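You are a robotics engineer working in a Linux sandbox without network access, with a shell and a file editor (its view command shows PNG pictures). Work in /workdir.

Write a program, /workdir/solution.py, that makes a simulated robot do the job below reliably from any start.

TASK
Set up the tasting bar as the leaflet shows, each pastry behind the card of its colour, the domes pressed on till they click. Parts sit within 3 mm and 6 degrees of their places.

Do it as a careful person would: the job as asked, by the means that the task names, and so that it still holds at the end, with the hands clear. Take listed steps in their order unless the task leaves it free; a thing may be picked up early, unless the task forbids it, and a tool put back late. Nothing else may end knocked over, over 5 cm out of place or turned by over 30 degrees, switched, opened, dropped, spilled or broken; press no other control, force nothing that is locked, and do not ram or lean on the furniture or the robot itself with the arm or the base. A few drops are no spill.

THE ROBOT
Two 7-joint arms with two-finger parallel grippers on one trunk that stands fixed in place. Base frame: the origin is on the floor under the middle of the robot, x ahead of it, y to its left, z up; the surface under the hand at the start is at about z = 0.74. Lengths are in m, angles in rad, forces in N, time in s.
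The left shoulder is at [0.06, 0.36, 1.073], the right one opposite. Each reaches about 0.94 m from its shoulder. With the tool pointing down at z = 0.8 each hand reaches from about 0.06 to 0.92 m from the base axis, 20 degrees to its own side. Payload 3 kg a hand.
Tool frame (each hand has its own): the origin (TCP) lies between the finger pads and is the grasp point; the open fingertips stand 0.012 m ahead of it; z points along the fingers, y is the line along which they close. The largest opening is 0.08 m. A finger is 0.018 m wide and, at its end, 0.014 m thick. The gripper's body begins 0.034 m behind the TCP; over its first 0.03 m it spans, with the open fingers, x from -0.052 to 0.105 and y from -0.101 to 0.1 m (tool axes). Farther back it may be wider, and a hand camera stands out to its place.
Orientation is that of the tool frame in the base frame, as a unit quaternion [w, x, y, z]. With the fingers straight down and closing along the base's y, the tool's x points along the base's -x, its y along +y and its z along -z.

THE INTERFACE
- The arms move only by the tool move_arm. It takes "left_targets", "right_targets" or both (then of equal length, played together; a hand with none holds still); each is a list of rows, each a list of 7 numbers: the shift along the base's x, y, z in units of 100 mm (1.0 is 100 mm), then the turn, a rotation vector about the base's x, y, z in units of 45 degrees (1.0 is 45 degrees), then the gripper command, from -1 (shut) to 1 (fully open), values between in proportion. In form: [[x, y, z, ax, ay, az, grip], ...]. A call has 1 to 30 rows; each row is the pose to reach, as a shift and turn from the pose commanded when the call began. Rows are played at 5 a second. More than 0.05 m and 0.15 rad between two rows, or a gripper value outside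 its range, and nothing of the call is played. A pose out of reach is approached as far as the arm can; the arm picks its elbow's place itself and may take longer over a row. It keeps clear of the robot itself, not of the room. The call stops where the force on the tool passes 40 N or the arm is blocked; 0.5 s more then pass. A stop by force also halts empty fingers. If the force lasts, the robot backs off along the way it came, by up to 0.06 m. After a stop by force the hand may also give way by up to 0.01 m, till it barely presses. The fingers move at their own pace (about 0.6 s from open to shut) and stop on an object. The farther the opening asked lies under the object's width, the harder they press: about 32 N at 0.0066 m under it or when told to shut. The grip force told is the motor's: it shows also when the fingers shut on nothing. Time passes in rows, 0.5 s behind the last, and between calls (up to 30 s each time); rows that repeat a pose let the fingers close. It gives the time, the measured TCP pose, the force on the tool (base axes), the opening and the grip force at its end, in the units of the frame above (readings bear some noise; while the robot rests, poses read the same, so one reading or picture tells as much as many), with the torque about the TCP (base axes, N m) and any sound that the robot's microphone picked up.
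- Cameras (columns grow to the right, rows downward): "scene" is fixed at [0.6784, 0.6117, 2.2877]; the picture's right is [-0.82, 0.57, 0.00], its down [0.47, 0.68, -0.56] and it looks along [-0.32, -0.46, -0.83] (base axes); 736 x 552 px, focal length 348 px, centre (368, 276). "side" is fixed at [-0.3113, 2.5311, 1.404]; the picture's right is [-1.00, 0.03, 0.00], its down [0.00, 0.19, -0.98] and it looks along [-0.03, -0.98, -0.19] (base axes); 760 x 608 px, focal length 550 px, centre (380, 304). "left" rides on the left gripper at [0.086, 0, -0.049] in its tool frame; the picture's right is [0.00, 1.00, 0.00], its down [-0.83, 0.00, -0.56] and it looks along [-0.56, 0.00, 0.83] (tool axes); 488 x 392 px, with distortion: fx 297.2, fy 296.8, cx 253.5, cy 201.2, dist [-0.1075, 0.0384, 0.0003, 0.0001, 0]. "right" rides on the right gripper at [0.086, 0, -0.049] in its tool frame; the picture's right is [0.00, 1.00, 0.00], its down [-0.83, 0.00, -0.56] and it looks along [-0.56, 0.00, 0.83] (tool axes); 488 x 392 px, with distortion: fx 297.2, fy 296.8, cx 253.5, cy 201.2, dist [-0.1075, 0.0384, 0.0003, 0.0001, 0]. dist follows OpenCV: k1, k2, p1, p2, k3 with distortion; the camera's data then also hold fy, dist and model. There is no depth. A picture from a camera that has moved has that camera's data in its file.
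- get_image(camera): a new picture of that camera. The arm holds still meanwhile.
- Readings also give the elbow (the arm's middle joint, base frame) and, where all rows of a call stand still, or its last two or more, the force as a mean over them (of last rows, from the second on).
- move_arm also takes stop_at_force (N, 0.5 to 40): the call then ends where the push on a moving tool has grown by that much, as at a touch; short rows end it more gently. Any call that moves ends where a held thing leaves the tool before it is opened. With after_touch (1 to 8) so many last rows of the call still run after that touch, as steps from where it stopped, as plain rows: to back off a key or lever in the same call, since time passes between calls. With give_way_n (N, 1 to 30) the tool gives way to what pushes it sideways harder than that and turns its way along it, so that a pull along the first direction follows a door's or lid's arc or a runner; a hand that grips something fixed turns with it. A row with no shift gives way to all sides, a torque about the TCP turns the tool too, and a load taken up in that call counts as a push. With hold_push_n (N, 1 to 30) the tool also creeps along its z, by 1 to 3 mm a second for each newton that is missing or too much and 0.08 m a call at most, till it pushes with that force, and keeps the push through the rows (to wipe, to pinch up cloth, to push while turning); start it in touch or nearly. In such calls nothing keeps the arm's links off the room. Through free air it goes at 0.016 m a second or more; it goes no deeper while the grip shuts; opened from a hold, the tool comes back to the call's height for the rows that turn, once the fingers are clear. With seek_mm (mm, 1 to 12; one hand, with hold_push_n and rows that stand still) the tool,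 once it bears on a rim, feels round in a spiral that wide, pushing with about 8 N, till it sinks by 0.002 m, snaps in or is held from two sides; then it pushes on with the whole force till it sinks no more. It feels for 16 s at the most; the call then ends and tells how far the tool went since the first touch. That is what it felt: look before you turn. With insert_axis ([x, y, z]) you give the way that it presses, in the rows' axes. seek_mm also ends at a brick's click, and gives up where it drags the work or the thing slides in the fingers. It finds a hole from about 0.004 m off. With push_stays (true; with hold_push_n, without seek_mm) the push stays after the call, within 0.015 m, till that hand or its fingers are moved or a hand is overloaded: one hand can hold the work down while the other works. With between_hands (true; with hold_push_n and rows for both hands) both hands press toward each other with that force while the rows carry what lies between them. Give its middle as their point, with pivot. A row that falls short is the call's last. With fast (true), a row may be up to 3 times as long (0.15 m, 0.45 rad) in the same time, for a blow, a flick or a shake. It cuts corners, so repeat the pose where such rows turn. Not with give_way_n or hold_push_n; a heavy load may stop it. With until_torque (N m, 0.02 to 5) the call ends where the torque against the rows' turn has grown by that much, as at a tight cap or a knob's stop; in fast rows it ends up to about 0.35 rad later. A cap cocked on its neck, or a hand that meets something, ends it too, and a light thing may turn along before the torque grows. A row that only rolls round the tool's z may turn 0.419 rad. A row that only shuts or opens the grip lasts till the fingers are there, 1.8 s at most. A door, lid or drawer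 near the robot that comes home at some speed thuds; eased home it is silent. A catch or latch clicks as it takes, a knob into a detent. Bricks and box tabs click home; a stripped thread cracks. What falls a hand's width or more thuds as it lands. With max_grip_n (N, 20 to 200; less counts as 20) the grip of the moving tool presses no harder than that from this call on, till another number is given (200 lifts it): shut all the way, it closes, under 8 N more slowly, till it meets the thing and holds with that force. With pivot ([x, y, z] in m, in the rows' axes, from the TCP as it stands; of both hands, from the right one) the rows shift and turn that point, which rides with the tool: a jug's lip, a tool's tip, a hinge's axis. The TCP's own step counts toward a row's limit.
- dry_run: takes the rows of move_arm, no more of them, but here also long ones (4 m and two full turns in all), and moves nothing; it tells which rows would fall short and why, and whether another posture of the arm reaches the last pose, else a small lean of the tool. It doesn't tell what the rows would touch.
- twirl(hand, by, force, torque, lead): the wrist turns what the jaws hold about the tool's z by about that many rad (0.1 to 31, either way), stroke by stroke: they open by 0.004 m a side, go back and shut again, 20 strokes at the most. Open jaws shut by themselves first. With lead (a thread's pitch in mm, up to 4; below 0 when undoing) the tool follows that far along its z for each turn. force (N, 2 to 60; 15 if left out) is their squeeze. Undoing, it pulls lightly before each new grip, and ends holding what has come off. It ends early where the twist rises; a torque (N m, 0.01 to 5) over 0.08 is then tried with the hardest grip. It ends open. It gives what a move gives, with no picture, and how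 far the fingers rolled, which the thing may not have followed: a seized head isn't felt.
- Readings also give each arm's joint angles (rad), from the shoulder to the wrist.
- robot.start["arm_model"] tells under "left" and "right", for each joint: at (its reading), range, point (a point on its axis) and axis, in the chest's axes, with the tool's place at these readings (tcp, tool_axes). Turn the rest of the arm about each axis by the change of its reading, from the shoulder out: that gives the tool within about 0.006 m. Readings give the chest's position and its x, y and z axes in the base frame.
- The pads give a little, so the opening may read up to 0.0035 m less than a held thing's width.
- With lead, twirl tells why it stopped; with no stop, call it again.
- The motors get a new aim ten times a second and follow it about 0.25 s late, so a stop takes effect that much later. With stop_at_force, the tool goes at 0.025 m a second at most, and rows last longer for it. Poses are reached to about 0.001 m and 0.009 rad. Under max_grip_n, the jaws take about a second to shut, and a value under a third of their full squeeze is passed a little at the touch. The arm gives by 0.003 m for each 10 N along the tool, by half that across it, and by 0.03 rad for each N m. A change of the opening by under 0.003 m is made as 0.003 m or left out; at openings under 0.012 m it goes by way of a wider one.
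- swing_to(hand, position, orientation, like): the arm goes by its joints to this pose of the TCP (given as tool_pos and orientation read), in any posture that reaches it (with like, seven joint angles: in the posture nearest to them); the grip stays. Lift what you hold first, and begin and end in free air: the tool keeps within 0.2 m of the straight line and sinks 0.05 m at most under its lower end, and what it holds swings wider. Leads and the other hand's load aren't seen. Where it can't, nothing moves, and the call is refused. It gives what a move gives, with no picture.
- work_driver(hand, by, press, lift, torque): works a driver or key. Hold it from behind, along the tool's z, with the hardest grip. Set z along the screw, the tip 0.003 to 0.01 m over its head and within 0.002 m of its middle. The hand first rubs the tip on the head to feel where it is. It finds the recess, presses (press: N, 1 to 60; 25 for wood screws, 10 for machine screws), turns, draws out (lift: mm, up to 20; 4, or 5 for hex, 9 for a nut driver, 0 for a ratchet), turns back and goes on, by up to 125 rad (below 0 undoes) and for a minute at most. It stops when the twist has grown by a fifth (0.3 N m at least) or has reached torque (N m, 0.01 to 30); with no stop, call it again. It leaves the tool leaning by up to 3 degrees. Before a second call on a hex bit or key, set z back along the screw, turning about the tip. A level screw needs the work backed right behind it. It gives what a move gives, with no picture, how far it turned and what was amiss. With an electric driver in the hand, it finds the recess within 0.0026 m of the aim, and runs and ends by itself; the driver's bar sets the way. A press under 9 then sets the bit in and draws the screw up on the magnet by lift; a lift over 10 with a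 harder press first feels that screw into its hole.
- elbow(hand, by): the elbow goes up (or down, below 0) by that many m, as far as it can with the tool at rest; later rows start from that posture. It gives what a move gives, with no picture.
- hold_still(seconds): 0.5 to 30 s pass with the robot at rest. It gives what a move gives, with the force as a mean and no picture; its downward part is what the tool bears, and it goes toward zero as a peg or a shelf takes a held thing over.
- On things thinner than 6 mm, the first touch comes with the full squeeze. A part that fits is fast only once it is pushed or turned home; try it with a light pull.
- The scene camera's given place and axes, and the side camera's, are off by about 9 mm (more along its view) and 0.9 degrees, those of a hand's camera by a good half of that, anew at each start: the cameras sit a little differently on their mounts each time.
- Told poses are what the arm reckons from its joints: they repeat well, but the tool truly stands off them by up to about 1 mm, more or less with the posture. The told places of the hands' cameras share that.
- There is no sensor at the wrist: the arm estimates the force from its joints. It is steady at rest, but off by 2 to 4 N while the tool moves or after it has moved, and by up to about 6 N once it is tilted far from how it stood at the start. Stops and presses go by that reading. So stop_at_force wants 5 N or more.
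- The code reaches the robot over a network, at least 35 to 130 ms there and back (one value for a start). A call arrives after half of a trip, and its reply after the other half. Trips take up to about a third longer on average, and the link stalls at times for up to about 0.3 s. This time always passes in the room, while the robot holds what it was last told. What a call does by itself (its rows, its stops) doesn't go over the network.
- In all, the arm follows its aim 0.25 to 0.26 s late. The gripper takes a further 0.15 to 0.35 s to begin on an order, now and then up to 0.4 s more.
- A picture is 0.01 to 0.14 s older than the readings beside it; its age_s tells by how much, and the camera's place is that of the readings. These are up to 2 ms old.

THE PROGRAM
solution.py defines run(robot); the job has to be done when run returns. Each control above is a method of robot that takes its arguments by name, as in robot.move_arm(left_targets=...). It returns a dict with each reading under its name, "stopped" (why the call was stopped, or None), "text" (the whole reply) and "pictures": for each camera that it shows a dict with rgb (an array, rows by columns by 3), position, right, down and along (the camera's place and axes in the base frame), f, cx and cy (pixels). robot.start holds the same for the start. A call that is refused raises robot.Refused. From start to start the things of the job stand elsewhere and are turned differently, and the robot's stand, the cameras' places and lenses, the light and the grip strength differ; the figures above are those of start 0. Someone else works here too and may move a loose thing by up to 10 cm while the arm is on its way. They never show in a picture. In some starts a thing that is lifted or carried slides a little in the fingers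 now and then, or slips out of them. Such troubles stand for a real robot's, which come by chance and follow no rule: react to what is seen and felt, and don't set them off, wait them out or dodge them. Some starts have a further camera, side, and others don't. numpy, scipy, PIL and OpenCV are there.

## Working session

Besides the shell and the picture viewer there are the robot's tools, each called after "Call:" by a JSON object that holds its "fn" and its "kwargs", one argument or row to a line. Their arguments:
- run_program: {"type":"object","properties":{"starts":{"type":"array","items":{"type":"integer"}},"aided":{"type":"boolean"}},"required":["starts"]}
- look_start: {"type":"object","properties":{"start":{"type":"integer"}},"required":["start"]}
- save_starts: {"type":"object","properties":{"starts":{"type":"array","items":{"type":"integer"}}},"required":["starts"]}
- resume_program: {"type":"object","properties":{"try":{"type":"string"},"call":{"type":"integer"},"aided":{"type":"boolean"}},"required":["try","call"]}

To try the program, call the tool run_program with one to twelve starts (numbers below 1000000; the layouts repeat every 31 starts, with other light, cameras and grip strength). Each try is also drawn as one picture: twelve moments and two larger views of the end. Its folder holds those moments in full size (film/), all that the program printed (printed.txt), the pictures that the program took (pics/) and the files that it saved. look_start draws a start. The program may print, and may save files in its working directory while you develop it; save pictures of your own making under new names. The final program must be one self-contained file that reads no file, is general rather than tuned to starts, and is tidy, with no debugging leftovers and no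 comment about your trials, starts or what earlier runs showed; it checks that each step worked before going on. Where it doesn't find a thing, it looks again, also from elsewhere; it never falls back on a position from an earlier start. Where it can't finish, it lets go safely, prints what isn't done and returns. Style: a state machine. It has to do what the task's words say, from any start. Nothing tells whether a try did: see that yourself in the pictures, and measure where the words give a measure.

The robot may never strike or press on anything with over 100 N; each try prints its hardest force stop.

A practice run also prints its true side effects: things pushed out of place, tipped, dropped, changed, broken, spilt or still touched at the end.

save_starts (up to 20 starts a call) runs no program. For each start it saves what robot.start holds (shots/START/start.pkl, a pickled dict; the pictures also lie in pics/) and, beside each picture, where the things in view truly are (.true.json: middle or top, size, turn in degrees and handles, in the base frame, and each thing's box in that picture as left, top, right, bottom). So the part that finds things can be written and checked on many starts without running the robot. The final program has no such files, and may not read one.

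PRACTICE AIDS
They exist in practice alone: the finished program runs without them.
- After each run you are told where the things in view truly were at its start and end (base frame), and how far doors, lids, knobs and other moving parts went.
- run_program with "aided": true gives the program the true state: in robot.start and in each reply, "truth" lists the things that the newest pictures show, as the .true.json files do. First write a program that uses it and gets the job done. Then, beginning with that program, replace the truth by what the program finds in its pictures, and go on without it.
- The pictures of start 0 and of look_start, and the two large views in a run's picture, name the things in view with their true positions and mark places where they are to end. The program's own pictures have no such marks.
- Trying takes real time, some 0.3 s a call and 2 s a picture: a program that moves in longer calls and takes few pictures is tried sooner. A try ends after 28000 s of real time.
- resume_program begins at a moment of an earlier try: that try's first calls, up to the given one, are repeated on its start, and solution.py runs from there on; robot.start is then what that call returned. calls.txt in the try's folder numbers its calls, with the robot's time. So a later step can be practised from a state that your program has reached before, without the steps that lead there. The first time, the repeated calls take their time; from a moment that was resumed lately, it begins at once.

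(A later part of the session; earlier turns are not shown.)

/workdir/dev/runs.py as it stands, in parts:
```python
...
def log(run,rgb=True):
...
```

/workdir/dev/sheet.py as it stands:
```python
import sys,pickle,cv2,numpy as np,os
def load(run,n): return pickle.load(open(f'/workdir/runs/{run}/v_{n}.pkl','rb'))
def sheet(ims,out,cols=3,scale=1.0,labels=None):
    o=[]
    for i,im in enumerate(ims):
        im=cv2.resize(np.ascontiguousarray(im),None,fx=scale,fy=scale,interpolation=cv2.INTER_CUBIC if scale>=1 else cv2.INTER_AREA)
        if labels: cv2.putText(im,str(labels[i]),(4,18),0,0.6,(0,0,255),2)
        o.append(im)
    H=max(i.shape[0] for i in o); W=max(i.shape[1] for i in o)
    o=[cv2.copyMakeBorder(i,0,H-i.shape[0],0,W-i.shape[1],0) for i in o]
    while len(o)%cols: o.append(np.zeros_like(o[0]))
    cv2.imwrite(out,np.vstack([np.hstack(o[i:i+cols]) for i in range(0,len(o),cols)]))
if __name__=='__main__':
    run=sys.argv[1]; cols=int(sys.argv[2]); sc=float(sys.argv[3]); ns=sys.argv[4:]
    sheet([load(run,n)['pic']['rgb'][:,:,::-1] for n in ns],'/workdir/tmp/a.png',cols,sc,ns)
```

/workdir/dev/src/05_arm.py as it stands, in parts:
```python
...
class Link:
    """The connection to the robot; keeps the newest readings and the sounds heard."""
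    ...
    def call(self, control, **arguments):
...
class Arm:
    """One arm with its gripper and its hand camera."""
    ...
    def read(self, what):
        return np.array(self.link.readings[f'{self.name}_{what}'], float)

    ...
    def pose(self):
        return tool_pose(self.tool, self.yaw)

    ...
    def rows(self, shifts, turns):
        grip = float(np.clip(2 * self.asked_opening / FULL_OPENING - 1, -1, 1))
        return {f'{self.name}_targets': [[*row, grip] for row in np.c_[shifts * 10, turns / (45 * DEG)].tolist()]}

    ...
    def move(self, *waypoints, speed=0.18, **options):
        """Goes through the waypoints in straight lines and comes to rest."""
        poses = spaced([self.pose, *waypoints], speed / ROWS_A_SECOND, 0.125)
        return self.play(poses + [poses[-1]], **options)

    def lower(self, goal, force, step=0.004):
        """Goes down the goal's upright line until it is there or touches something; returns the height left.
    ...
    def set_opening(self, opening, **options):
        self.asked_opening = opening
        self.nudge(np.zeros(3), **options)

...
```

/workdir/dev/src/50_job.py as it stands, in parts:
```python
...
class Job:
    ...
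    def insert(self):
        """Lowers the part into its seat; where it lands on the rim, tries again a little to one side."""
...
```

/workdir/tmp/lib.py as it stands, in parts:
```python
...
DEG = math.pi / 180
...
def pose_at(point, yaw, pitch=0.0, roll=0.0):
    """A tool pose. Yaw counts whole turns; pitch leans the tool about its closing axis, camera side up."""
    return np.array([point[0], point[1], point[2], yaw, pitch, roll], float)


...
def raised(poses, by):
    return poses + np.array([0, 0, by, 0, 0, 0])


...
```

```bash
cd /workdir && cat dev/src/35_reach* dev/src/40_plan* dev/src/50_job*
```

```text
# ---------------------------------------------------------------- reach and clearance

FINGERTIP, FINGER_HALF = 0.0124, 0.009
UPPER_ARM, FOREARM, FOREARM_KINK = 0.3266, 0.3928, 12 * DEG
WRIST_BACK, WRIST_ASIDE, WRIST_RADIUS = 0.2104, 0.088, 0.06


def balls(x, y, z, radius):
    """Balls (x, y, z, radius) that fill the shell of a box."""
    lines = [np.linspace(low + radius, high - radius, max(1, math.ceil((high - low - 2 * radius) / (1.7 * radius)) + 1))
             if high - low > 2 * radius else np.array([(low + high) / 2]) for low, high in (x, y, z)]
    centres = corners(*lines)
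    shell = np.any((centres == centres.min(axis=0)) | (centres == centres.max(axis=0)), axis=1)
    return np.c_[centres[shell], np.full(shell.sum(), radius)]


HAND = np.vstack([
    balls((-0.024, 0.024), (-0.106, 0.106), (-0.056, -0.031), 0.0125),
    balls((-0.034, 0.034), (-0.106, 0.106), (-0.12, -0.052), 0.034),
    balls((-0.058, -0.028), (-0.019, 0.019), (-0.088, -0.039), 0.012),
    balls((0.069, 0.112), (-0.02, 0.02), (-0.088, -0.043), 0.011),
    balls((0.03, 0.09), (-0.02, 0.02), (-0.11, -0.07), 0.02),
    balls((-0.075, 0.075), (-0.075, 0.075), (-0.15, -0.1), 0.025),
    balls((-0.048, 0.048), (-0.048, 0.048), (-0.3, -0.12), 0.048)])


def fingers(opening):
    inner = opening / 2
    finger = np.vstack([balls((-FINGER_HALF, FINGER_HALF), (inner, inner + 0.014), (-0.006, FINGERTIP), 0.0035),
                        balls((-0.01, 0.01), (inner + 0.004, inner + 0.02), (-0.02, -0.004), 0.008),
                        balls((-0.011, 0.011), (inner + 0.006, inner + 0.028), (-0.04, -0.016), 0.011)])
    return np.vstack([finger, finger * [1, -1, 1, 1]])


def load_balls(part, held):
    """Balls round a part that sits at the frame `held` in the tool."""
    x, y = np.add(part.half, part.radius)
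    shell = balls((-x, x), (-y, y), (0, part.height), 0.008)
    shell = shell[np.hypot(shell[:, 0], shell[:, 1]) < max(x, y) + (0.0 if part.radius else 1.0)]
    return np.c_[held(shell[:, :3]), shell[:, 3]]


def wrists(arm, poses):
    back = -tool_axes(poses)[:, :, 2]
    on_axis = poses[:, :3] + WRIST_BACK * back
    inward = arm.shoulder - on_axis
    return on_axis + WRIST_ASIDE * unit(inward - back * np.sum(inward * back, axis=1)[:, None])


def ease(arm, poses):
    """How far each pose stays from the arm's limits: 1 or more is easy, 0 or less can't be held."""
    line = wrists(arm, poses) - arm.shoulder
    length, azimuth = np.linalg.norm(line, axis=1), np.arctan2(line[:, 1], line[:, 0])
    at_wrist = np.arccos(np.clip((FOREARM ** 2 + length ** 2 - UPPER_ARM ** 2) / (2 * FOREARM * length), -1, 1))
    forearm_slope = -np.arcsin(line[:, 2] / length) + at_wrist + FOREARM_KINK
    along = tool_axes(poses)[:, :, 2]
    tool_slope = np.arctan2(-along[:, 2], along[:, 0] * np.cos(azimuth) + along[:, 1] * np.sin(azimuth))
    roll = arm.side * (poses[:, 3] - azimuth)
    return np.min([(0.7165 - length) / 0.02, (length - 0.25) / 0.05, (tool_slope - forearm_slope - 5 * DEG) / (15 * DEG),
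                   (roll - arm.yaw_range[0] - 8 * DEG) / (15 * DEG), (arm.yaw_range[1] - 8 * DEG - roll) / (15 * DEG)], axis=0)


def clearance(poses, body, solids, arm=None):
    """The gap, up to 25 mm, between the balls of a body at each pose and the solids or the table.

    With an arm, its wrist and the near end of its forearm count too.
    """
    centres = poses[:, None, :3] + np.einsum('nij,kj->nki', tool_axes(poses), body[:, :3])
    radii = body[:, 3]
    if arm:
        wrist = wrists(arm, poses)[:, None]
        centres = np.hstack([centres, wrist + unit(arm.shoulder - wrist) * np.array([0.0, 0.07, 0.14])[:, None]])
        radii = np.r_[radii, [WRIST_RADIUS] * 3]
    radii = np.broadcast_to(radii, centres.shape[:2])
    bottoms = centres[..., 2] - radii
    gaps = np.minimum(bottoms - TABLE_Z, 0.025)
    span = (centres - radii[..., None]).min(axis=(0, 1)), (centres + radii[..., None]).max(axis=(0, 1))
    for solid in solids:
        low, high = solid.bounds[0] - 0.025, solid.bounds[1] + 0.025
        if np.any(low > span[1]) or np.any(high < span[0]):
            continue
        near = ((bottoms < high[2]) & (centres[..., 0] + radii > low[0]) & (centres[..., 0] - radii < high[0])
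                & (centres[..., 1] + radii > low[1]) & (centres[..., 1] - radii < high[1]))
        gaps[near] = np.minimum(gaps[near], solid.distance(centres[near]) - radii[near])
    return gaps.min(axis=1)


def find_route(arm, start, goal, solids, body):
    """Waypoints from start to goal: up, across at the lowest height that is clear, and down. None if there are none."""
    def pulled_in(pose, pitch_share):
        inward = unit((arm.shoulder - pose[:3]) * [1, 1, 0])
        distance = apart(pose, arm.shoulder)
        return np.r_[pose[:3] + (distance - np.clip(distance, 0.5, 0.66)) * inward, pose[3], pose[4:] * pitch_share]

    def is_clear(waypoints, margin):
        poses = np.array(spaced(waypoints, 0.015, 0.12))
        return ease(arm, poses).min() > least_ease and clearance(poses, body, solids, arm).min() > margin

    ends = np.array([start, goal])
    least_ease = min(0.0, ease(arm, ends).min() - 0.1)
    start_gap, goal_gap = np.minimum(clearance(ends, body, solids, arm) - 0.003, 0.002)
    for lift in (0.0, 0.015, 0.03, 0.05, 0.07, 0.09, 0.12, 0.15, 0.19, 0.24):
        height = goal[2] + lift
        a, b = raised(start, max(0.0, height - start[2])), raised(goal, lift)
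        if not (is_clear([start, a], start_gap) and is_clear([b, goal], goal_gap)):
            break
        for way in ([a, b], [a, raised(b, a[2] - b[2]), b], [a, pulled_in(a, 1), pulled_in(b, 1), b],
                    [a, pulled_in(a, 0), pulled_in(b, 0), b]):
            if is_clear(way, 0.014):
                return way + [goal]
    return None


# ---------------------------------------------------------------- choosing a hand and a grip

PITCHES = np.array([0, 10, -10, 20, -20, 28, 35, 42, 48]) * DEG
LOOK_HEIGHT = 0.06

Hold = namedtuple('Hold', 'cost grip frame')        # frame: the part in the tool's axes
Stance = namedtuple('Stance', 'cost pose flipped')
Plan = namedtuple('Plan', 'cost arm part seat hold pick place')


def holds(part):
    """The ways to hold the part: each of its grips with each pitch of the tool, the cheapest first."""
    found = []
    for grip, pitch in itertools.product(part.grips, PITCHES):
        height = grip.tips + FINGERTIP * math.cos(pitch) + FINGER_HALF * abs(math.sin(pitch))
        tool = tool_frame(pose_at(turn(grip.yaw * UP) @ (-grip.shift, 0, height), grip.yaw, pitch))
        found.append(Hold(grip.cost + abs(pitch) / (10 * DEG), grip, tool.inverse()))
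    return sorted(found, key=lambda hold: hold.cost)


def stances(arm, part, held, frame, opening, solids):
    """The tool poses that have the held part at this frame, in any turn that looks alike, with a cost for tight ones."""
    spins = np.arange(0, 360, 180 if part.yaw_step else 10) * DEG
    axes = frame.axes @ Rotation.from_rotvec(np.outer(spins, UP)).as_matrix() @ held.axes.T
    poses = np.c_[frame.origin - axes @ held.origin, Rotation.from_matrix(axes @ TOOL_DOWN).as_euler('ZYX')]
    poses = np.vstack([poses + [0, 0, 0, turns * 2 * math.pi, 0, 0] for turns in (-1, 0, 1)])
    eases = np.minimum(ease(arm, poses), ease(arm, raised(poses, LOOK_HEIGHT)))
    poses, flipped, eases = poses[eases > 0], np.tile(spins > 0, 3)[eases > 0], eases[eases > 0]
    if not len(poses):
        return []
    hand_gap = np.min([clearance(raised(poses, z), HAND, solids, arm) for z in (0.0, LOOK_HEIGHT)], axis=0)
    hand_gap = np.minimum(hand_gap, clearance(poses, HAND, part.solids(frame)) + 0.006)
    finger_gap = np.min([clearance(raised(poses, z), fingers(opening), solids) for z in (0.0, 0.015, 0.03)], axis=0)
    costs = (6 * np.clip(1 - hand_gap / 0.02, 0, 1) ** 2 + 6 * np.clip(1 - finger_gap / 0.008, 0, 1) ** 2
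             + 3 * np.clip(1 - eases, 0, 1) ** 2)
    usable = (hand_gap > 0.001) & (finger_gap > 0.001)
    return [Stance(*entry) for entry in zip(costs[usable], poses[usable], flipped[usable])]


def release_opening(part):
    return part.width + (0.012 if part.drop else 0.009)


def release_frame(scene, part, seat):
    return scene.board @ seat.frame @ Frame(part.drop * UP)


def travel_cost(a, b):
    return 2 * apart(a, b) + 0.5 * abs(a[3] - b[3])


def make_plans(scene, arms, jobs):
    """Yields ways to do one of the jobs, each a part of one kind and its seat; the cheapest first."""
    plans = []
    solids = {part: scene.solids(but=part) for part, _ in jobs}
    for hold in holds(jobs[0][0]):
        plans.sort(key=lambda plan: plan.cost)
        while plans and plans[0].cost < hold.cost + 1.5:
            yield plans.pop(0)
        for arm in arms:
            now, picks, places = arm.pose, {}, {}
            for part, seat in jobs:
                if part not in picks:
                    picks[part] = stances(arm, part, hold.frame, part.frame, hold.grip.opening, solids[part])
                if picks[part] and seat not in places:
                    places[seat] = stances(arm, part, hold.frame, release_frame(scene, part, seat),
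                                           release_opening(part), solids[part])
                pairs = [Plan(hold.cost + pick.cost + place.cost + part.flip_cost * (pick.flipped != place.flipped)
                              + travel_cost(now, pick.pose) + travel_cost(pick.pose, place.pose),
                              arm, part, seat, hold, pick.pose, place.pose)
                         for pick in picks[part] for place in places[seat]]
                plans += sorted(pairs, key=lambda plan: plan.cost)[:3]
    yield from sorted(plans, key=lambda plan: plan.cost)


def hand_body(opening, part=None, held=None):
    return np.vstack([HAND, fingers(opening)] + ([load_balls(part, held)] if held else []))


def has_routes(scene, plan):
    """Whether the hand finds a clear way to the part, and with it to its seat."""
    arm, part = plan.arm, plan.part
    return bool(find_route(arm, arm.pose, raised(plan.pick, LOOK_HEIGHT), scene.solids(), hand_body(plan.hold.grip.opening))
                and find_route(arm, raised(plan.pick, 0.03), raised(plan.place, LOOK_HEIGHT), scene.solids(but=part),
                               hand_body(part.width, part, plan.hold.frame)))


# ---------------------------------------------------------------- the job

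# Survey poses of the left hand (x, y, z, yaw, pitch in degrees); the right hand takes their mirror images.
SURVEY = ((0.42, 0.48, 1.12, 0, 15), (0.68, 0.42, 1.12, 0, 5), (0.66, 0.07, 1.12, 10, 5),
          (0.45, 0.08, 1.12, 0, 15), (0.63, 0.08, 1.03, -110, 10), (0.60, 0.0, 1.0, 45, 10))
MOST_TRIES, MOST_SURVEYS = 5, 8
MOST_PRESS = 30.0


class State(Enum):
    SURVEY = auto()
    CHOOSE = auto()
    APPROACH = auto()
    GRASP = auto()
    CARRY = auto()
    AIM = auto()
    INSERT = auto()
    PRESS = auto()
    RELEASE = auto()
    CHECK = auto()
    FINISH = auto()
    DONE = auto()


class Job:
    """The state machine: each state is the method of its name and returns the next state."""

    def __init__(self, robot):
        self.link = Link(robot)
        self.arms = [Arm(self.link, 'left'), Arm(self.link, 'right')]
        self.scene, self.seats = Scene(), list_seats()
        self.tries = dict.fromkeys(self.scene.parts, 0)
        self.given_up, self.surveys, self.fresh = set(), 0, False
        self.plan = self.held = self.goal = None
        self.misses = 0

    def run(self):
        state = State.SURVEY
        while state is not State.DONE:
            state = getattr(self, state.name.lower())()

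    # ---- helpers

    def is_filled(self, seat):
        return any(part.seat is seat for part in self.scene.parts)

    def travel(self, arm, goal):
        """Takes the hand, with what it holds, to the goal by a clear way. Returns whether it got there."""
        part = self.plan.part if self.held and arm is self.plan.arm else None
        body = hand_body(arm.opening, part, part and self.held)
        route = find_route(arm, arm.pose, goal, self.scene.solids(but=part), body)
        if not route or not arm.can_follow(route):
            return False
        return not arm.move(*route) and np.linalg.norm(arm.pose[:3] - goal[:3]) < 0.005

    def park(self, arm):
        if np.linalg.norm(arm.pose[:3] - arm.park[:3]) > 0.02:
            self.travel(arm, arm.park)

    def is_holding(self):
        arm, part = self.plan.arm, self.plan.part
        return abs(arm.opening - part.width) < 0.003 and arm.read('grasp_force') > 1.0

    def failed(self, what):
        """Counts a failed try on the present part."""
        self.tries[self.plan.part] += 1
        self.fresh = False
        print(f'{self.plan.part}: {what}')

    def lost(self, what):
        """Lets go, backs off and has the part looked for."""
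        arm, part = self.plan.arm, self.plan.part
        self.failed(what)
        self.held = part.frame = None
        arm.set_opening(release_opening(part))
        arm.move(raised(arm.pose, LOOK_HEIGHT), speed=0.1)
        return State.SURVEY

    # ---- states

    def survey(self):
        """Looks over the whole table with both hands and finds the board, the leaflet and the loose parts."""
        scene = self.scene
        self.surveys += 1
        self.fresh = True
        views = {}
        for arm in self.arms:
            for other in self.arms:
                self.park(other)
            arm.set_opening(FULL_OPENING)
            poses = [pose_at((x, y * arm.side, z), yaw * arm.side * DEG, pitch * DEG) for x, y, z, yaw, pitch in SURVEY]
            views[arm] = [arm.look() for pose in poses if self.travel(arm, pose)]
        all_views = sum(views.values(), [])
        if scene.board is None:
            for own in views.values():
                own[0].camera.correction[:3] = find_pads(own)
                for view in own:
                    view.update()
            coarse = spot_board(all_views)
            fits = [calibrate(own, coarse) for own in views.values()]
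            scene.board = upright(np.mean([fit.frame.origin for fit in fits], axis=0) * [1, 1, 0] + TABLE_Z * UP, fits[0].frame.yaw)
            scene.leaflet = find_leaflet(all_views)
        for part in scene.parts:
            if not part.seat:
                part.frame = None
        scene.find_missing(all_views)
        return State.CHOOSE

    def choose(self):
        """Picks the next part of the first unfinished step, with a hand and a grip for it."""
        scene = self.scene
        waiting = [seat for seat in self.seats if not self.is_filled(seat) and seat not in self.given_up
                   and all(map(self.is_filled, seat.needs))]
        if not waiting:
            return State.FINISH
        step = [seat for seat in waiting if seat.kind is waiting[0].kind]
        jobs = [(part, seat) for seat in step for part in scene.parts
                if seat.takes(part) and part.frame and not part.seat and self.tries[part] < MOST_TRIES]
        plans = itertools.islice(make_plans(scene, self.arms, jobs), 40) if jobs else ()
        self.plan = next((plan for plan in plans if has_routes(scene, plan)), None)
        if self.plan:
            return State.APPROACH
        if not self.fresh and self.surveys < MOST_SURVEYS:
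            return State.SURVEY
        self.given_up.update(step)
        return State.CHOOSE

    def approach(self):
        """Goes over the part and looks where it is now."""
        arm, part, pick = self.plan.arm, self.plan.part, self.plan.pick
        for other in self.arms:
            if other is not arm:
                self.park(other)
        if arm.asked_opening != self.plan.hold.grip.opening:
            arm.set_opening(self.plan.hold.grip.opening)
        if not self.travel(arm, raised(pick, LOOK_HEIGHT)):
            self.failed('the hand did not get over it')
            return State.CHOOSE
        planned = part.frame
        part.frame = self.scene.find_near(part, [arm.look()], planned, 0.11)
        if part.frame is None:
            self.failed('not where it was')
            return State.SURVEY
        if apart(part.frame.origin, planned.origin) > 0.008:
            self.failed('it has been moved')
            return State.CHOOSE
        turned = wrap(part.frame.yaw - planned.yaw, math.pi) if part.yaw_step else 0.0
        self.goal = tool_pose(upright(part.frame.origin, planned.yaw + turned) @ planned.inverse() @ tool_frame(pick), pick[3])
        return State.GRASP

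    def grasp(self):
        """Goes down, closes the fingers and lifts the part clear of where it stood."""
        arm, part = self.plan.arm, self.plan.part
        arm.move(raised(self.goal, LOOK_HEIGHT - 0.005))
        if arm.lower(self.goal, 5.0) > 0.002:
            self.failed('the hand met something on its way down')
            arm.move(raised(self.goal, LOOK_HEIGHT), speed=0.1)
            return State.CHOOSE
        arm.set_opening(part.squeeze_to, max_grip_n=part.grip_force)
        if not self.is_holding():
            return self.lost('missed by the fingers')
        self.held = arm.tool.inverse() @ part.frame
        self.held.origin[1] = 0.0
        arm.look()
        arm.move(raised(arm.pose, 0.03), speed=0.05)
        self.misses = 0
        return State.CARRY if self.is_holding() else self.lost('slipped out')

    def carry(self):
        """Takes the part over its seat."""
        arm, part = self.plan.arm, self.plan.part
        options = stances(arm, part, self.held, release_frame(self.scene, part, self.plan.seat),
                          release_opening(part), self.scene.solids(but=part))
        options.sort(key=lambda stance: stance.cost + part.flip_cost * stance.flipped + travel_cost(arm.pose, stance.pose))
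        for pose in [stance.pose for stance in options[:5]] + [self.plan.place]:
            arrived = self.travel(arm, raised(pose, LOOK_HEIGHT))
            if not self.is_holding():
                return self.lost('slipped out')
            if arrived:
                return State.AIM
        return self.lost('no way to its place')

    def aim(self):
        """Measures the board and brings the part just over its seat."""
        arm, part, scene = self.plan.arm, self.plan.part, self.scene
        over = part.sunk - part.drop + 0.005
        for _ in range(2):
            now = arm.tool @ self.held
            view = arm.look().without(part.solids(now) + [solid for other in scene.parts if other.frame and other is not part
                                                          for solid in other.solids(other.frame)])
            fit = fit_body([view], board_outline, scene.board, (0.004, 0.004, 0, 0, 0, 0.01), about=scene.board @ self.plan.seat.frame)
            scene.move_board(fit.frame)
            seat = release_frame(scene, part, self.plan.seat)
            yaw = now.yaw + (wrap(seat.yaw - now.yaw, math.pi) if part.yaw_step else 0.0)
            self.goal = tool_pose(upright(seat.origin, yaw) @ self.held.inverse(), arm.yaw)
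            height = arm.pose[2] - self.goal[2]
            if height > over + 0.003:
                arm.move(raised(self.goal, height - 0.003))
                arm.lower(raised(self.goal, over), 6.0)
            if not self.is_holding():
                return self.lost('slipped out')
        return State.INSERT

    def insert(self):
        """Lowers the part into its seat; where it lands on the rim, tries again a little to one side."""
        arm, part = self.plan.arm, self.plan.part
        over = part.sunk - part.drop + 0.004
        angle, radius = 2.4 * self.misses, 0.0009 * math.sqrt(self.misses)
        goal = self.goal + [radius * math.cos(angle), radius * math.sin(angle), 0, 0, 0, 0]
        arm.move(raised(goal, over))
        left = arm.lower(goal, 5.0 if part.drop else 6.0, 0.002)
        if not self.is_holding():
            return self.lost('slipped out')
        if isinstance(part, Dome):
            if left < part.sunk + 0.0015:
                return State.PRESS
        elif left < part.sunk - part.drop - 0.004:
            return State.RELEASE
        self.misses += 1
        arm.move(raised(arm.pose, 0.004))
        return State.INSERT if self.misses < 14 else self.lost('does not go in')

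    def press(self):
        """Presses the dome down until it clicks."""
        arm = self.plan.arm
        self.link.sounds.clear()
        for _ in range(12):
            if self.link.sounds or arm.push > MOST_PRESS:
                break
            arm.nudge(-0.0015 * UP)
        clicked = bool(self.link.sounds)
        arm.nudge(0.0003 * max(0.0, arm.push - 2) * UP)
        if clicked:
            return State.RELEASE
        self.misses += 3
        arm.move(raised(arm.pose, 0.006))
        return State.INSERT if self.misses < 14 else self.lost('does not click')

    def release(self):
        arm, part = self.plan.arm, self.plan.part
        arm.set_opening(release_opening(part))
        self.held = None
        arm.move(raised(arm.pose, LOOK_HEIGHT), speed=0.1)
        return State.CHECK

    def check(self):
        arm, part = self.plan.arm, self.plan.part
        arm.look()
        part.seat = self.plan.seat
        self.scene.move_board(self.scene.board)
        self.fresh = False
        return State.CHOOSE

    def finish(self):
        for arm in self.arms:
            self.park(arm)
        for seat in self.seats:
            if not self.is_filled(seat):
                print('Not done:', seat.flavour or '', seat.kind.name)
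        return State.DONE


def run(robot):
    Job(robot).run()
```

View /workdir/start0/pics/000_scene.png

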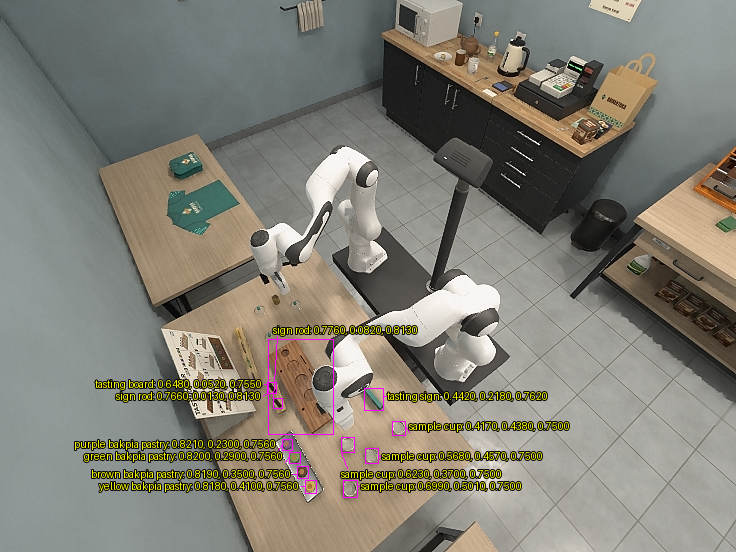

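```bash
cd /workdir && cat dev/runs.py dev/logger.py dev/build.sh dev/exp_b.py dev/exp_common.py dev/show.py dev/pic.py dev/t_plan.py; ls runs/013_start0 runs/013_start0/* | head -60
```

```text
import pickle,cv2,numpy as np,glob,os,sys,json
sys.path.insert(0,'/workdir/dev')
from sheet import sheet
def lib():
    g={}
    exec(compile(''.join(open(f).read() for f in sorted(glob.glob('/workdir/dev/src/*.py'))),'/workdir/tmp/lib.py','exec'),g)
    open('/workdir/tmp/lib.py','w').write(''.join(open(f).read() for f in sorted(glob.glob('/workdir/dev/src/*.py'))))
    return g
def log(run,rgb=True):
    d=run if '/' in run else f'/workdir/runs/{run}'; o=[]
    fs=iter(sorted([f for f in glob.glob(d+'/pics/*.png') if not os.path.basename(f).startswith('000')],key=lambda f:int(os.path.basename(f).split('_')[0])))
    with open(d+'/log.pkl','rb') as f:
        while True:
            try: n,name,kw,r=pickle.load(f)
            except EOFError: break
            if rgb:
                for c,p in r['pictures'].items():
                    fn=f'{d}/pics/000_{c}.png' if name=='start' else (next(fs) if name=='get_image' else '')
                    if os.path.exists(fn): p['rgb']=cv2.imread(fn)[:,:,::-1].copy(); p['file']=os.path.basename(fn)
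            o.append((n,name,kw,r))
    return o
def pics(run):
    "list of (n, hand, picture, readings)"
    o=[];rd=None
    for n,name,kw,r in log(run):
        if 'left_tool_pos' in r: rd=r
        if name=='get_image': o.append((n,kw['camera'],r['pictures'][kw['camera']],rd))
    return o
def truth(start):
    th={}
    for f in glob.glob(f'/workdir/shots/{start%31}/pics/*.true.json'):
        for t in json.load(open(f))['things']: th[(t['name'],tuple(t['centre']))]=t
    return list(th.values())
if __name__=='__main__':
    run=sys.argv[1]; cols=int(sys.argv[2]); sc=float(sys.argv[3]); ns=[int(a) for a in sys.argv[4:]]
    fs=sorted(glob.glob(f'/workdir/runs/{run}/pics/*.png'),key=lambda f:int(os.path.basename(f).split('_')[0]))
    num=lambda f:int(os.path.basename(f).split('_')[0])
    if len(ns)==2 and ns[1]<0: fs=[f for f in fs if ns[0]<=num(f)<=-ns[1]]
    else: fs=[f for f in fs if (num(f) in ns if ns else num(f)>0)]
    sheet([cv2.imread(f) for f in fs],'/workdir/tmp/a.png',cols,sc,[os.path.basename(f)[:-4] for f in fs])
def survey(G,run,n=None):
    L=log(run); st=L[0][3]; cams={}; views={'left':[],'right':[]}
    for h in views:
        w,x,y,z=st[h+'_orientation']; cams[h]=G['Camera'](st['pictures'][h],G['Frame'](st[h+'_tool_pos'],G['Rotation'].from_quat([x,y,z,w]).as_matrix()))
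    for k,h,p,rd in pics(run)[:n]: views[h].append(G['View'](p,cams[h],rd[h+'_grip_width']))
    return cams,views
SURV=lambda: sorted(glob.glob('/workdir/runs/00[67]_start*'),key=lambda r:int(r.split('start')[1]))

def calibrated(G,run,n=12):
    cams,views=survey(G,run,n)
    for h in views:
        cams[h].correction[:3]=G['find_pads'](views[h])
        for v in views[h]: v.update()
    b=G['spot_board'](views['left']+views['right']); fits={h:G['calibrate'](views[h],b) for h in views}
    return cams,views,fits
def bgr(v,gain=150): return np.clip(v.colour[:,:,::-1]*gain,0,255).astype(np.uint8).copy()
def draw(v,outline,frame,scale=2,crop=None,col=(0,0,255)):
    im=bgr(v); im=cv2.resize(im,None,fx=scale,fy=scale,interpolation=cv2.INTER_CUBIC); px=(v.project(frame(outline[:,:3]))+0.5)*scale-0.5
    for q in px: cv2.circle(im,tuple(np.clip(q,-9999,9999).round().astype(int).tolist()),1,col,-1)
    if crop:
        c=np.clip(np.median(px,axis=0),crop//2,np.array(im.shape[1::-1])-crop//2).astype(int); im=im[c[1]-crop//2:c[1]+crop//2,c[0]-crop//2:c[0]+crop//2]
    return im
def side(v,c,nx,ny,res,grid=5,gain=150):
    d=np.array(c)-v.place; d[2]=0; d/=np.linalg.norm(d); ex=np.array([d[1],-d[0],0]); ey=np.array([0,0,1.])
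    gx,gy=np.meshgrid((np.arange(nx)-nx//2)*res,-(np.arange(ny)-ny//2)*res)
    uv=v.project(np.array(c)+gx[...,None]*ex+gy[...,None]*ey).astype(np.float32)
    im=cv2.remap(bgr(v,gain),uv[...,0],uv[...,1],cv2.INTER_CUBIC); k=grid/1000/res
    for i in range(-40,41):
        x=int(round(nx//2+i*k)); y=int(round(ny//2-i*k))
        if i%2==0: cv2.putText(im,str(i*grid),(x-10,12),0,.35,(0,0,255)); cv2.putText(im,str(i*grid),(0,y+4),0,.35,(0,0,255))
        for j in range(-40,41): cv2.circle(im,(x,int(round(ny//2-j*k))),1,(0,0,255),-1)
    return im
def closeups(G,run,start,startrun=None):
    "dict file number -> View, using the stored calibration of that start"
    cal=pickle.load(open('/workdir/tmp/cal.pkl','rb')); cams=survey(G,startrun or [r for r in SURV() if r.endswith('start%d'%start)][0],0)[0]; o={}
    for h in cams: cams[h].correction,cams[h].table_tint=cal[start,h][:2]
    for k,h,p,rd in pics(run): o[int(p['file'].split('_')[0])]=G['View'](p,cams[h],rd[h+'_grip_width'])
    return o


import pickle as _pk
class _Logged:
    def __init__(s,robot):
        s._r=robot; s.start=robot.start; s.Refused=robot.Refused; s._f=open('log.pkl','wb'); s.n=0; s._put('start',{},robot.start); s.t=0
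    def _put(s,name,kw,r):
        r=dict(r); r['pictures']={c:{k:v for k,v in p.items() if k!='rgb'} for c,p in r.get('pictures',{}).items()}
        s.t=r.get('t',getattr(s,'t',0))
        _pk.dump((s.n,name,kw,r),s._f); s._f.flush()
    def __getattr__(s,name):
        def f(**kw):
            r=getattr(s._r,name)(**kw); s.n+=1; s._put(name,kw,r); return r
        return f
_run=run
def run(robot):
    global LOG
    LOG=_Logged(robot); tr=open('trace.txt','w')
    def wrapped(name):
        f=getattr(Job,name)
        def g(self):
            n=LOG.n; r=f(self); p=self.plan
            print(n,'%.0f'%LOG.t,name,'>',r.name,p and p.part,p and p.arm.name,file=tr,flush=True); return r
        setattr(Job,name,g)
    if 'Job' in globals():
        for st in State:
            if st.name!='DONE': wrapped(st.name.lower())
    _run(LOG)
#!/bin/bash
# build.sh [experiment.py] : src + experiment + logger ; build.sh final : src only
cd /workdir
if [ "$1" = final ]; then cat dev/src/*.py > solution.py; else cat dev/src/*.py $1 dev/logger.py > solution.py; fi
python3 -m py_compile solution.py
def run(robot):
    link=Link(robot); L,R=Arm(link,'left'),Arm(link,'right')
    for a in (L,R): a.move(a.park)
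    g=lambda w:2*w/.08-1
    def both(ws,dz=0,**o):
        rows=[[0,0,dz*(k+1)/len(ws)*10,0,0,0,g(w)] for k,w in enumerate(ws)]
        r=link.call('move_arm',left_targets=rows,right_targets=rows,**o); return L.opening*1e3,R.opening*1e3
    P=[(.82,.29),(.818,.41),(.821,.23),(.819,.35)]
    def nxt():
        x,y=P.pop(0); p=pose_at((x,y,.7674),70*DEG); L.set_opening(.056)
        L.move(raised(L.pose,max(0,.84-L.pose[2])),raised(p,.07)); L.lower(p,5)
    nxt(); both([.056],max_grip_n=20)
    C={'A':(.056,[.034]*3,0),'C':(.046,[.043,.04,.037,.034,.034,.034],0),'D':(.038,[.034]*2,0),'F':(.046,[.034]*6,.001),'G':(.046,[.036]*3,0)}
    res={k:[] for k in C}
    for i in range(24):
        for k,(frm,ws,dz) in C.items():
            both([frm]*2,-dz); w=both(ws,dz); res[k].append((w[0]-ws[-1]*1e3,w[1]-ws[-1]*1e3,float(L.read('grasp_force')),len(P)))
            if w[0]<30.5 and P: nxt()
    for k,v in res.items():
        v=np.array(v); print(k,'L',*np.round(np.sort(v[:,0])[[0,1,2,12,-1]],1),'g',np.median(v[:,2]),'R',*np.round(np.sort(v[:,1])[[0,1,2,12,-1]],1))
def say(a,tag=''):
    r=a.link.readings
    txt=[l for l in r['text'].split('\n') if not (l.startswith(('left','right','chest','t:','stops so')))]; txt=[l[:60] for l in txt]
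    print(tag,'t%.1f'%r['t'],np.round(a.read('tool_pos'),4),'F',a.read('ft_force'),'w',a.read('grip_width'),'g',a.read('grasp_force'),txt)
def rel(a,shifts,**o):
    g=float(np.clip(a.asked_opening/0.04-1,-1,1))
    return a.link.call('move_arm',**{a.name+'_targets':[[*[float(x)*10 for x in s],0,0,0,g] for s in shifts]},**o)['stopped']
def grip(a,w,n=3,**o):
    a.asked_opening=w; rel(a,[(0,0,0)]*n,**o)
def down(a,d,step=0.001,**o):
    n=int(round(d/step)); return rel(a,[(0,0,-step*(i+1)) for i in range(n)],**o)
def up(a,d,step=0.01):
    n=math.ceil(d/step); return rel(a,[(0,0,d*(i+1)/n) for i in range(n)])
def pic(a): return a.link.call('get_image',camera=a.name)
def goto(a,p,yaw,pitch=0,H=0.95):
    c=a.pose
    a.move(pose_at((c[0],c[1],max(H,c[2])),*c[3:]),pose_at((p[0],p[1],H),yaw*DEG,pitch*DEG),pose_at(p,yaw*DEG,pitch*DEG),rest=2)
    a.move(pose_at(p,yaw*DEG,pitch*DEG),rest=1)
"show.py RUN a b [truth name] : calls a..b, compact (mm)"
import sys; sys.path.insert(0,'/workdir/dev')
from runs import *
run=sys.argv[1]; L=log(run,False); name=sys.argv[4] if len(sys.argv)>4 else None
mm=lambda v:' '.join('%.1f'%(x*1000) for x in v)
k=0
for n,c,kw,r in L:
    if c=='get_image': k+=1
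    if not int(sys.argv[2])<=n<=int(sys.argv[3]) or c=='dry_run': continue
    tr=''
    if name: tr=' | '.join('%s t%s y%s'%(' '.join('%.0f'%(x*1000) for x in t['centre']),t['tilt'],t['yaw']) for t in r.get('truth',[]) if name in t['name'])
    if c=='move_arm':
        h='left' if 'left_targets' in kw else 'right'; rows=kw[h+'_targets']; e=rows[-1]
        print(n,'%.0f'%r['t'],h[0],len(rows),*[v for k_,v in kw.items() if 'targets' not in k_],'d(%.1f %.1f %.1f)'%tuple(np.array(e[:3])*100),'@',mm(r[h+'_tool_pos']),'F',*r[h+'_ft_force'],'w%.1f g%.1f'%(r[h+'_grip_width']*1000,r[h+'_grasp_force']),(r['stopped'] or '').replace('stopped in ','').replace('the ','').replace(' hand','')[:42],r.get('heard') or '',tr)
    else: print(n,c,'#%d'%k if c=='get_image' else '',tr)
"pic.py RUN cols scale call.. : pictures of these calls -> tmp/a.png"
import sys; sys.path.insert(0,'/workdir/dev')
from runs import *
P={n:p for n,h,p,rd in pics(sys.argv[1])}; ns=[int(a) for a in sys.argv[4:]]
sheet([P[n]['rgb'][:,:,::-1].copy() for n in ns],'/workdir/tmp/a.png',int(sys.argv[2]),float(sys.argv[3]),[str(n) for n in ns])
import sys,time; sys.path.insert(0,'/workdir/dev')
from runs import *
G=lib(); globals().update(G)
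scenes=pickle.load(open('/workdir/tmp/scenes.pkl','rb'))
TN={'cup':'cup','pastry':'bak','card':'flav','toothpick pot':'pot','rod':'rod','sign':'tasting sign','dome':'dome'}
class FakeArm(Arm):
    pose=None
def load(s):
    sc=Scene()
    if s in scenes:
        d=scenes[s]; sc.board=upright(*d['board']); sc.leaflet=upright(*d['leaflet'])
        for p,f in zip(sc.parts,d['parts']): p.frame=upright(*f)
    else:
        T=truth(s); B=[t for t in T if 'board' in t['name']][0]; sc.board=upright((*B['centre'][:2],.74),B['yaw']*DEG)
        for p in sc.parts:
            t=[t for t in T if TN[p.name] in t['name'] and (p.flavour or '') in t['name']]
            if t: T.remove(t[0]); p.frame=upright((*t[0]['centre'][:2],.74+p.stands_at),t[0]['yaw']*DEG)
        c=np.array([p.frame.origin for p in sc.parts if isinstance(p,Card) and p.frame]); sc.leaflet=upright((c[:,0].max()+.05,c[:,1].mean(),.74),-90*DEG)
    sc.note_holders(); return sc
if __name__=='__main__':
  for s in map(int,sys.argv[1:]) if sys.argv[1:] else range(31):
    sc=load(s); t0=time.time()
    class R: start=pickle.load(open(f'/workdir/shots/{s}/start.pkl','rb'))
    link=Link(R); arms=[FakeArm(link,'left'),FakeArm(link,'right')]
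    for a in arms: a.pose=a.park
    o=[]; seats=list_seats()
    for kind,group in itertools.groupby(seats,key=lambda s:s.kind):
        group=list(group); line=kind.name[:2]+':'
        while group:
            jobs=[(p,se) for se in group for p in sc.parts if se.takes(p) and p.frame and not p.seat]
            if not jobs: break
            ok=None; k=0
            for k,pl in enumerate(itertools.islice(make_plans(sc,arms,jobs),40)):
                if has_routes(sc,pl): ok=pl; break
            if not ok: line+=' FAIL%d(%s)'%(k,','.join({str(j[0])[:3] for j in jobs})); break
            line+=' %s%s%s'%(pl.arm.name[0],'%d'%round(pl.pick[4]/DEG) if abs(pl.pick[4])>.01 else '','#%d'%k if k else '')+('[%.0f]'%pl.cost if pl.cost>12 else '')
            pl.part.seat=pl.seat; sc.move_board(sc.board); group.remove(pl.seat)
            for a in arms: a.pose=raised(pl.place,.06) if a is pl.arm else a.park
        if len(line)>3: o.append(line)
    print(s,'|'.join(o),'%.0fs'%(time.time()-t0),flush=True)
runs/013_start0/calls.txt
runs/013_start0/film.png
runs/013_start0/log.pkl
runs/013_start0/printed.txt
runs/013_start0/solution.py
runs/013_start0/trace.txt

runs/013_start0:
calls.txt
film
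film.png
log.pkl
pics
printed.txt
solution.py
trace.txt

runs/013_start0/film:
00_0s.png
01_38s.png
02_98s.png
03_138s.png
04_193s.png
05_295s.png
06_410s.png
07_635s.png
08_742s.png
09_867s.png
10_1069s.png
11_1206s.png

runs/013_start0/pics:
000_left.json
000_left.png
000_right.json
000_right.png
000_scene.json
000_scene.png
000_side.json
000_side.png
009_left.json
009_left.png
013_left.json
013_left.png
016_left.json
016_left.png
020_left.json
020_left.png
023_left.json
023_left.png
027_left.json
027_left.png
034_right.json
034_right.png
038_right.json
038_right.png
041_right.json
041_right.png
045_right.json
045_right.png
```

```bash
cd /workdir && cat > tmp/ov.py <<'E'
import sys; sys.path.insert(0,'/workdir/dev')
from runs import *
import collections
for run in ['015_start0','015_start31','015_start62','015_start93']:
    L=log(run,False); pt=0; rows=[]
    for i,(n,c,kw,r) in enumerate(L):
        if c=='move_arm' and 'left_targets' in kw and 'right_targets' in kw:
            ws=[(x[6]+1)*40 for x in kw['left_targets']]
            if ws[-1]<37:
                rows.append((n,len(ws),ws[0],ws[-1],r['t']-pt,r['left_grip_width']*1e3,r['left_grasp_force'],r['right_grip_width']*1e3,r['stopped'],L[i-1][3]['left_grip_width']*1e3))
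        pt=r.get('t',pt)
    print(run)
    by=collections.defaultdict(list)
    for x in rows: by[x[1:4]].append(x)
    for k,v in by.items():
        ok=[x for x in v if x[5]>x[3]-2]
        print('  ',np.round(k,1),'dt',np.round(np.percentile([x[4] for x in ok],[0,25,50,75,100]),2),'w',np.round(np.percentile([x[5] for x in ok],[0,25,50,75,100]),1),'stops',sum(bool(x[8]) for x in ok))
        for x in v:
            if x[5]<=x[3]-2: print('       OVER',x[0],'dt %.2f w %.1f g %.1f R %.1f from %.1f'%(x[4],x[5],x[6],x[7],x[9]),x[8])
E
python3 tmp/ov.py
```

```text
015_start0
   [ 3. 34. 34.] dt [1.8 2.  2.  2.3 2.9] w [32.4 33.9 33.9 34.3 35.1] stops 3
       OVER 57 dt 1.70 w 28.1 g 12.8 R 34.3 from 56.6 stopped in row 3 (left hand): the held thing left the tool; the commanded pose is now the measured one
   [ 6. 43. 34.] dt [1.8 2.  2.4 2.7 2.7] w [32.4 33.9 34.3 35.1 35.1] stops 1
       OVER 20 dt 1.60 w 28.1 g 12.6 R 34.3 from 45.6 stopped in row 6 (left hand): the held thing left the tool; the commanded pose is now the measured one
       OVER 33 dt 1.80 w 28.1 g 11.7 R 34.3 from 46.0 stopped in row 6 (left hand): the held thing left the tool; the commanded pose is now the measured one
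       OVER 46 dt 1.80 w 28.1 g 11.9 R 34.3 from 46.4 stopped in row 6 (left hand): the held thing left the tool; the commanded pose is now the measured one
   [ 2. 34. 34.] dt [1.2  1.4  1.85 2.   2.1 ] w [32.4 33.8 34.3 35.1 35.1] stops 4
   [ 6. 34. 34.] dt [1.4 2.2 2.4 2.6 3.1] w [32.4 34.2 35.1 35.1 35.1] stops 1
   [ 3. 36. 36.] dt [1.4 1.5 1.6 1.7 1.8] w [35.5 35.5 36.1 36.3 36.3] stops 4
015_start31
   [ 3. 34. 34.] dt [1.7  2.   2.   2.65 6.2 ] w [33.7 34.  34.  34.8 35.2] stops 3
       OVER 74 dt 2.10 w 28.1 g 12.2 R 34.0 from 56.2 stopped in row 3 (left hand): the held thing left the tool; the commanded pose is now the measured one
   [ 6. 43. 34.] dt [1.6  1.95 2.   2.5  2.8 ] w [33.7 34.  34.4 34.6 35.2] stops 7
   [ 2. 34. 34.] dt [1.2  1.37 1.4  1.52 2.3 ] w [32.6 34.  34.  34.4 35.2] stops 6
   [ 6. 34. 34.] dt [1.5 2.2 2.4 2.4 3.1] w [33.7 34.2 34.4 35.  35.2] stops 3
       OVER 24 dt 1.50 w 28.1 g 12.6 R 33.7 from 46.2 stopped in row 4 (left hand): the held thing left the tool; the commanded pose is now the measured one
   [ 3. 36. 36.] dt [1.5  1.6  1.65 1.8  2.2 ] w [35.5 35.9 36.3 36.3 36.6] stops 4
       OVER 29 dt 1.50 w 34.0 g 3.5 R 35.5 from 45.9 stopped in row 3 (left hand): the held thing left the tool; the commanded pose is now the measured one
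       OVER 49 dt 1.60 w 29.6 g 10.7 R 36.3 from 46.6 stopped in row 3 (left hand): the held thing left the tool; the commanded pose is now the measured one
015_start62
   [ 3. 34. 34.] dt [1.9 2.  2.2 2.5 2.7] w [33.6 33.8 34.  34.2 35.7] stops 16
   [ 6. 43. 34.] dt [1.5 1.7 1.8 2.  3.1] w [33.4 33.4 33.4 34.  34.4] stops 18
   [ 2. 34. 34.] dt [1.1  1.3  1.35 1.4  1.5 ] w [32.7 33.3 33.6 34.  34.8] stops 18
       OVER 92 dt 1.50 w 27.2 g 12.2 R 33.8 from 38.6 stopped in row 2 (left hand): the held thing left the tool; the commanded pose is now the measured one
       OVER 125 dt 1.60 w 27.2 g 12.4 R 34.2 from 38.6 stopped in row 2 (left hand): the held thing left the tool; the commanded pose is now the measured one
   [ 6. 34. 34.] dt [1.3  1.67 1.8  2.2  2.6 ] w [33.6 33.8 34.  34.  35.7] stops 17
   [ 3. 36. 36.] dt [1.4  1.6  1.75 1.8  1.8 ] w [34.6 36.  36.3 36.7 36.7] stops 4
       OVER 56 dt 1.40 w 33.4 g 2.8 R 35.7 from 46.2 stopped in row 3 (left hand): the held thing left the tool; the commanded pose is now the measured one
       OVER 172 dt 1.50 w 33.4 g 3.1 R 35.7 from 46.2 stopped in row 3 (left hand): the held thing left the tool; the commanded pose is now the measured one
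015_start93
   [ 3. 34. 34.] dt [1.6  1.77 1.8  1.9  2.  ] w [33.3 33.6 33.6 33.7 34.5] stops 22
   [ 6. 43. 34.] dt [1.8  2.   2.2  2.45 2.7 ] w [33.3 33.9 33.9 34.2 34.8] stops 19
       OVER 59 dt 1.60 w 29.1 g 13.1 R 34.5 from 46.2 stopped in row 6 (left hand): the held thing left the tool; the commanded pose is now the measured one
   [ 2. 34. 34.] dt [0.9  1.17 1.3  1.4  1.7 ] w [32.1 33.9 34.2 34.5 34.5] stops 6
       OVER 12 dt 1.30 w 29.1 g 13.3 R 34.5 from 38.1 stopped in row 2 (left hand): the held thing left the tool; the commanded pose is now the measured one
       OVER 48 dt 1.20 w 29.1 g 13.3 R 34.2 from 38.4 stopped in row 2 (left hand): the held thing left the tool; the commanded pose is now the measured one
       OVER 121 dt 1.60 w 31.8 g 21.2 R 33.9 from 38.1 stopped in row 2 (left hand): the held thing left the tool; the commanded pose is now the measured one
       OVER 221 dt 1.70 w 28.5 g 11.7 R 34.5 from 38.1 stopped in row 2 (left hand): the held thing left the tool; the commanded pose is now the measured one
   [ 6. 34. 34.] dt [1.4 1.5 1.7 2.1 2.4] w [33.3 33.3 33.6 34.2 34.8] stops 15
       OVER 37 dt 1.50 w 29.1 g 13.6 R 34.2 from 45.9 stopped in row 2 (left hand): the held thing left the tool; the commanded pose is now the measured one
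       OVER 93 dt 1.60 w 28.8 g 12.2 R 34.2 from 46.2 stopped in row 4 (left hand): the held thing left the tool; the commanded pose is now the measured one
       OVER 243 dt 1.50 w 31.8 g 4.0 R 34.2 from 46.2 stopped in row 2 (left hand): the held thing left the tool; the commanded pose is now the measured one
   [ 3. 36. 36.] dt [1.4 1.5 1.6 1.6 2.1] w [36.  36.3 36.3 36.3 36.3] stops 1
       OVER 29 dt 1.50 w 33.9 g 4.1 R 36.3 from 46.2 stopped in row 3 (left hand): the held thing left the tool; the commanded pose is now the measured one
```

```bash
cd /workdir && cat > dev/exp_c.py <<'E'
def run(robot):
    link=Link(robot); L,R=Arm(link,'left'),Arm(link,'right')
    L.move(L.park)
    g=lambda w:2*w/.08-1
    def go(ws,dz=0,**o):
        rows=[[0,0,dz*(k+1)/len(ws)*10,0,0,0,g(w)] for k,w in enumerate(ws)]
        return link.call('move_arm',left_targets=rows,**o)
    P=[(.82,.29),(.818,.41),(.821,.23),(.819,.35)]
    def nxt():
        x,y=P.pop(0); p=pose_at((x,y,.7674),70*DEG); L.set_opening(.056)
        L.move(raised(L.pose,max(0,.84-L.pose[2])),raised(p,.07)); L.lower(p,5)
    nxt(); go([.056],max_grip_n=20)
    C={'H':(.056,.034,.002),'I':(.043,.034,.002)}
    res={k:[] for k in C}
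    for i in range(55):
        for k,(frm,w,dz) in C.items():
            go([frm]*2,dz); t0=link.readings['t']
            r=go([w],-dz); w1=L.opening*1e3; dt=r['t']-t0
            r2=link.call('hold_still',seconds=0.8)
            res[k].append((L.opening*1e3,float(L.read('grasp_force')),w1,dt,bool(r['stopped']),bool(r2['stopped'])))
            if L.opening<.0305 and P: nxt()
    for k,v in res.items():
        v=np.array(v,float); print(k,'w',*np.round(np.sort(v[:,0])[[0,1,2,27,-1]],1),'g',*np.percentile(v[:,1],[0,50,100]),'w1',*np.round(np.percentile(v[:,2],[0,50,100]),1),'dt',*np.round(np.percentile(v[:,3],[0,50,100]),1),'stops',v[:,4].sum(),v[:,5].sum())
E
dev/build.sh dev/exp_c.py
```

```text
(no output)
```

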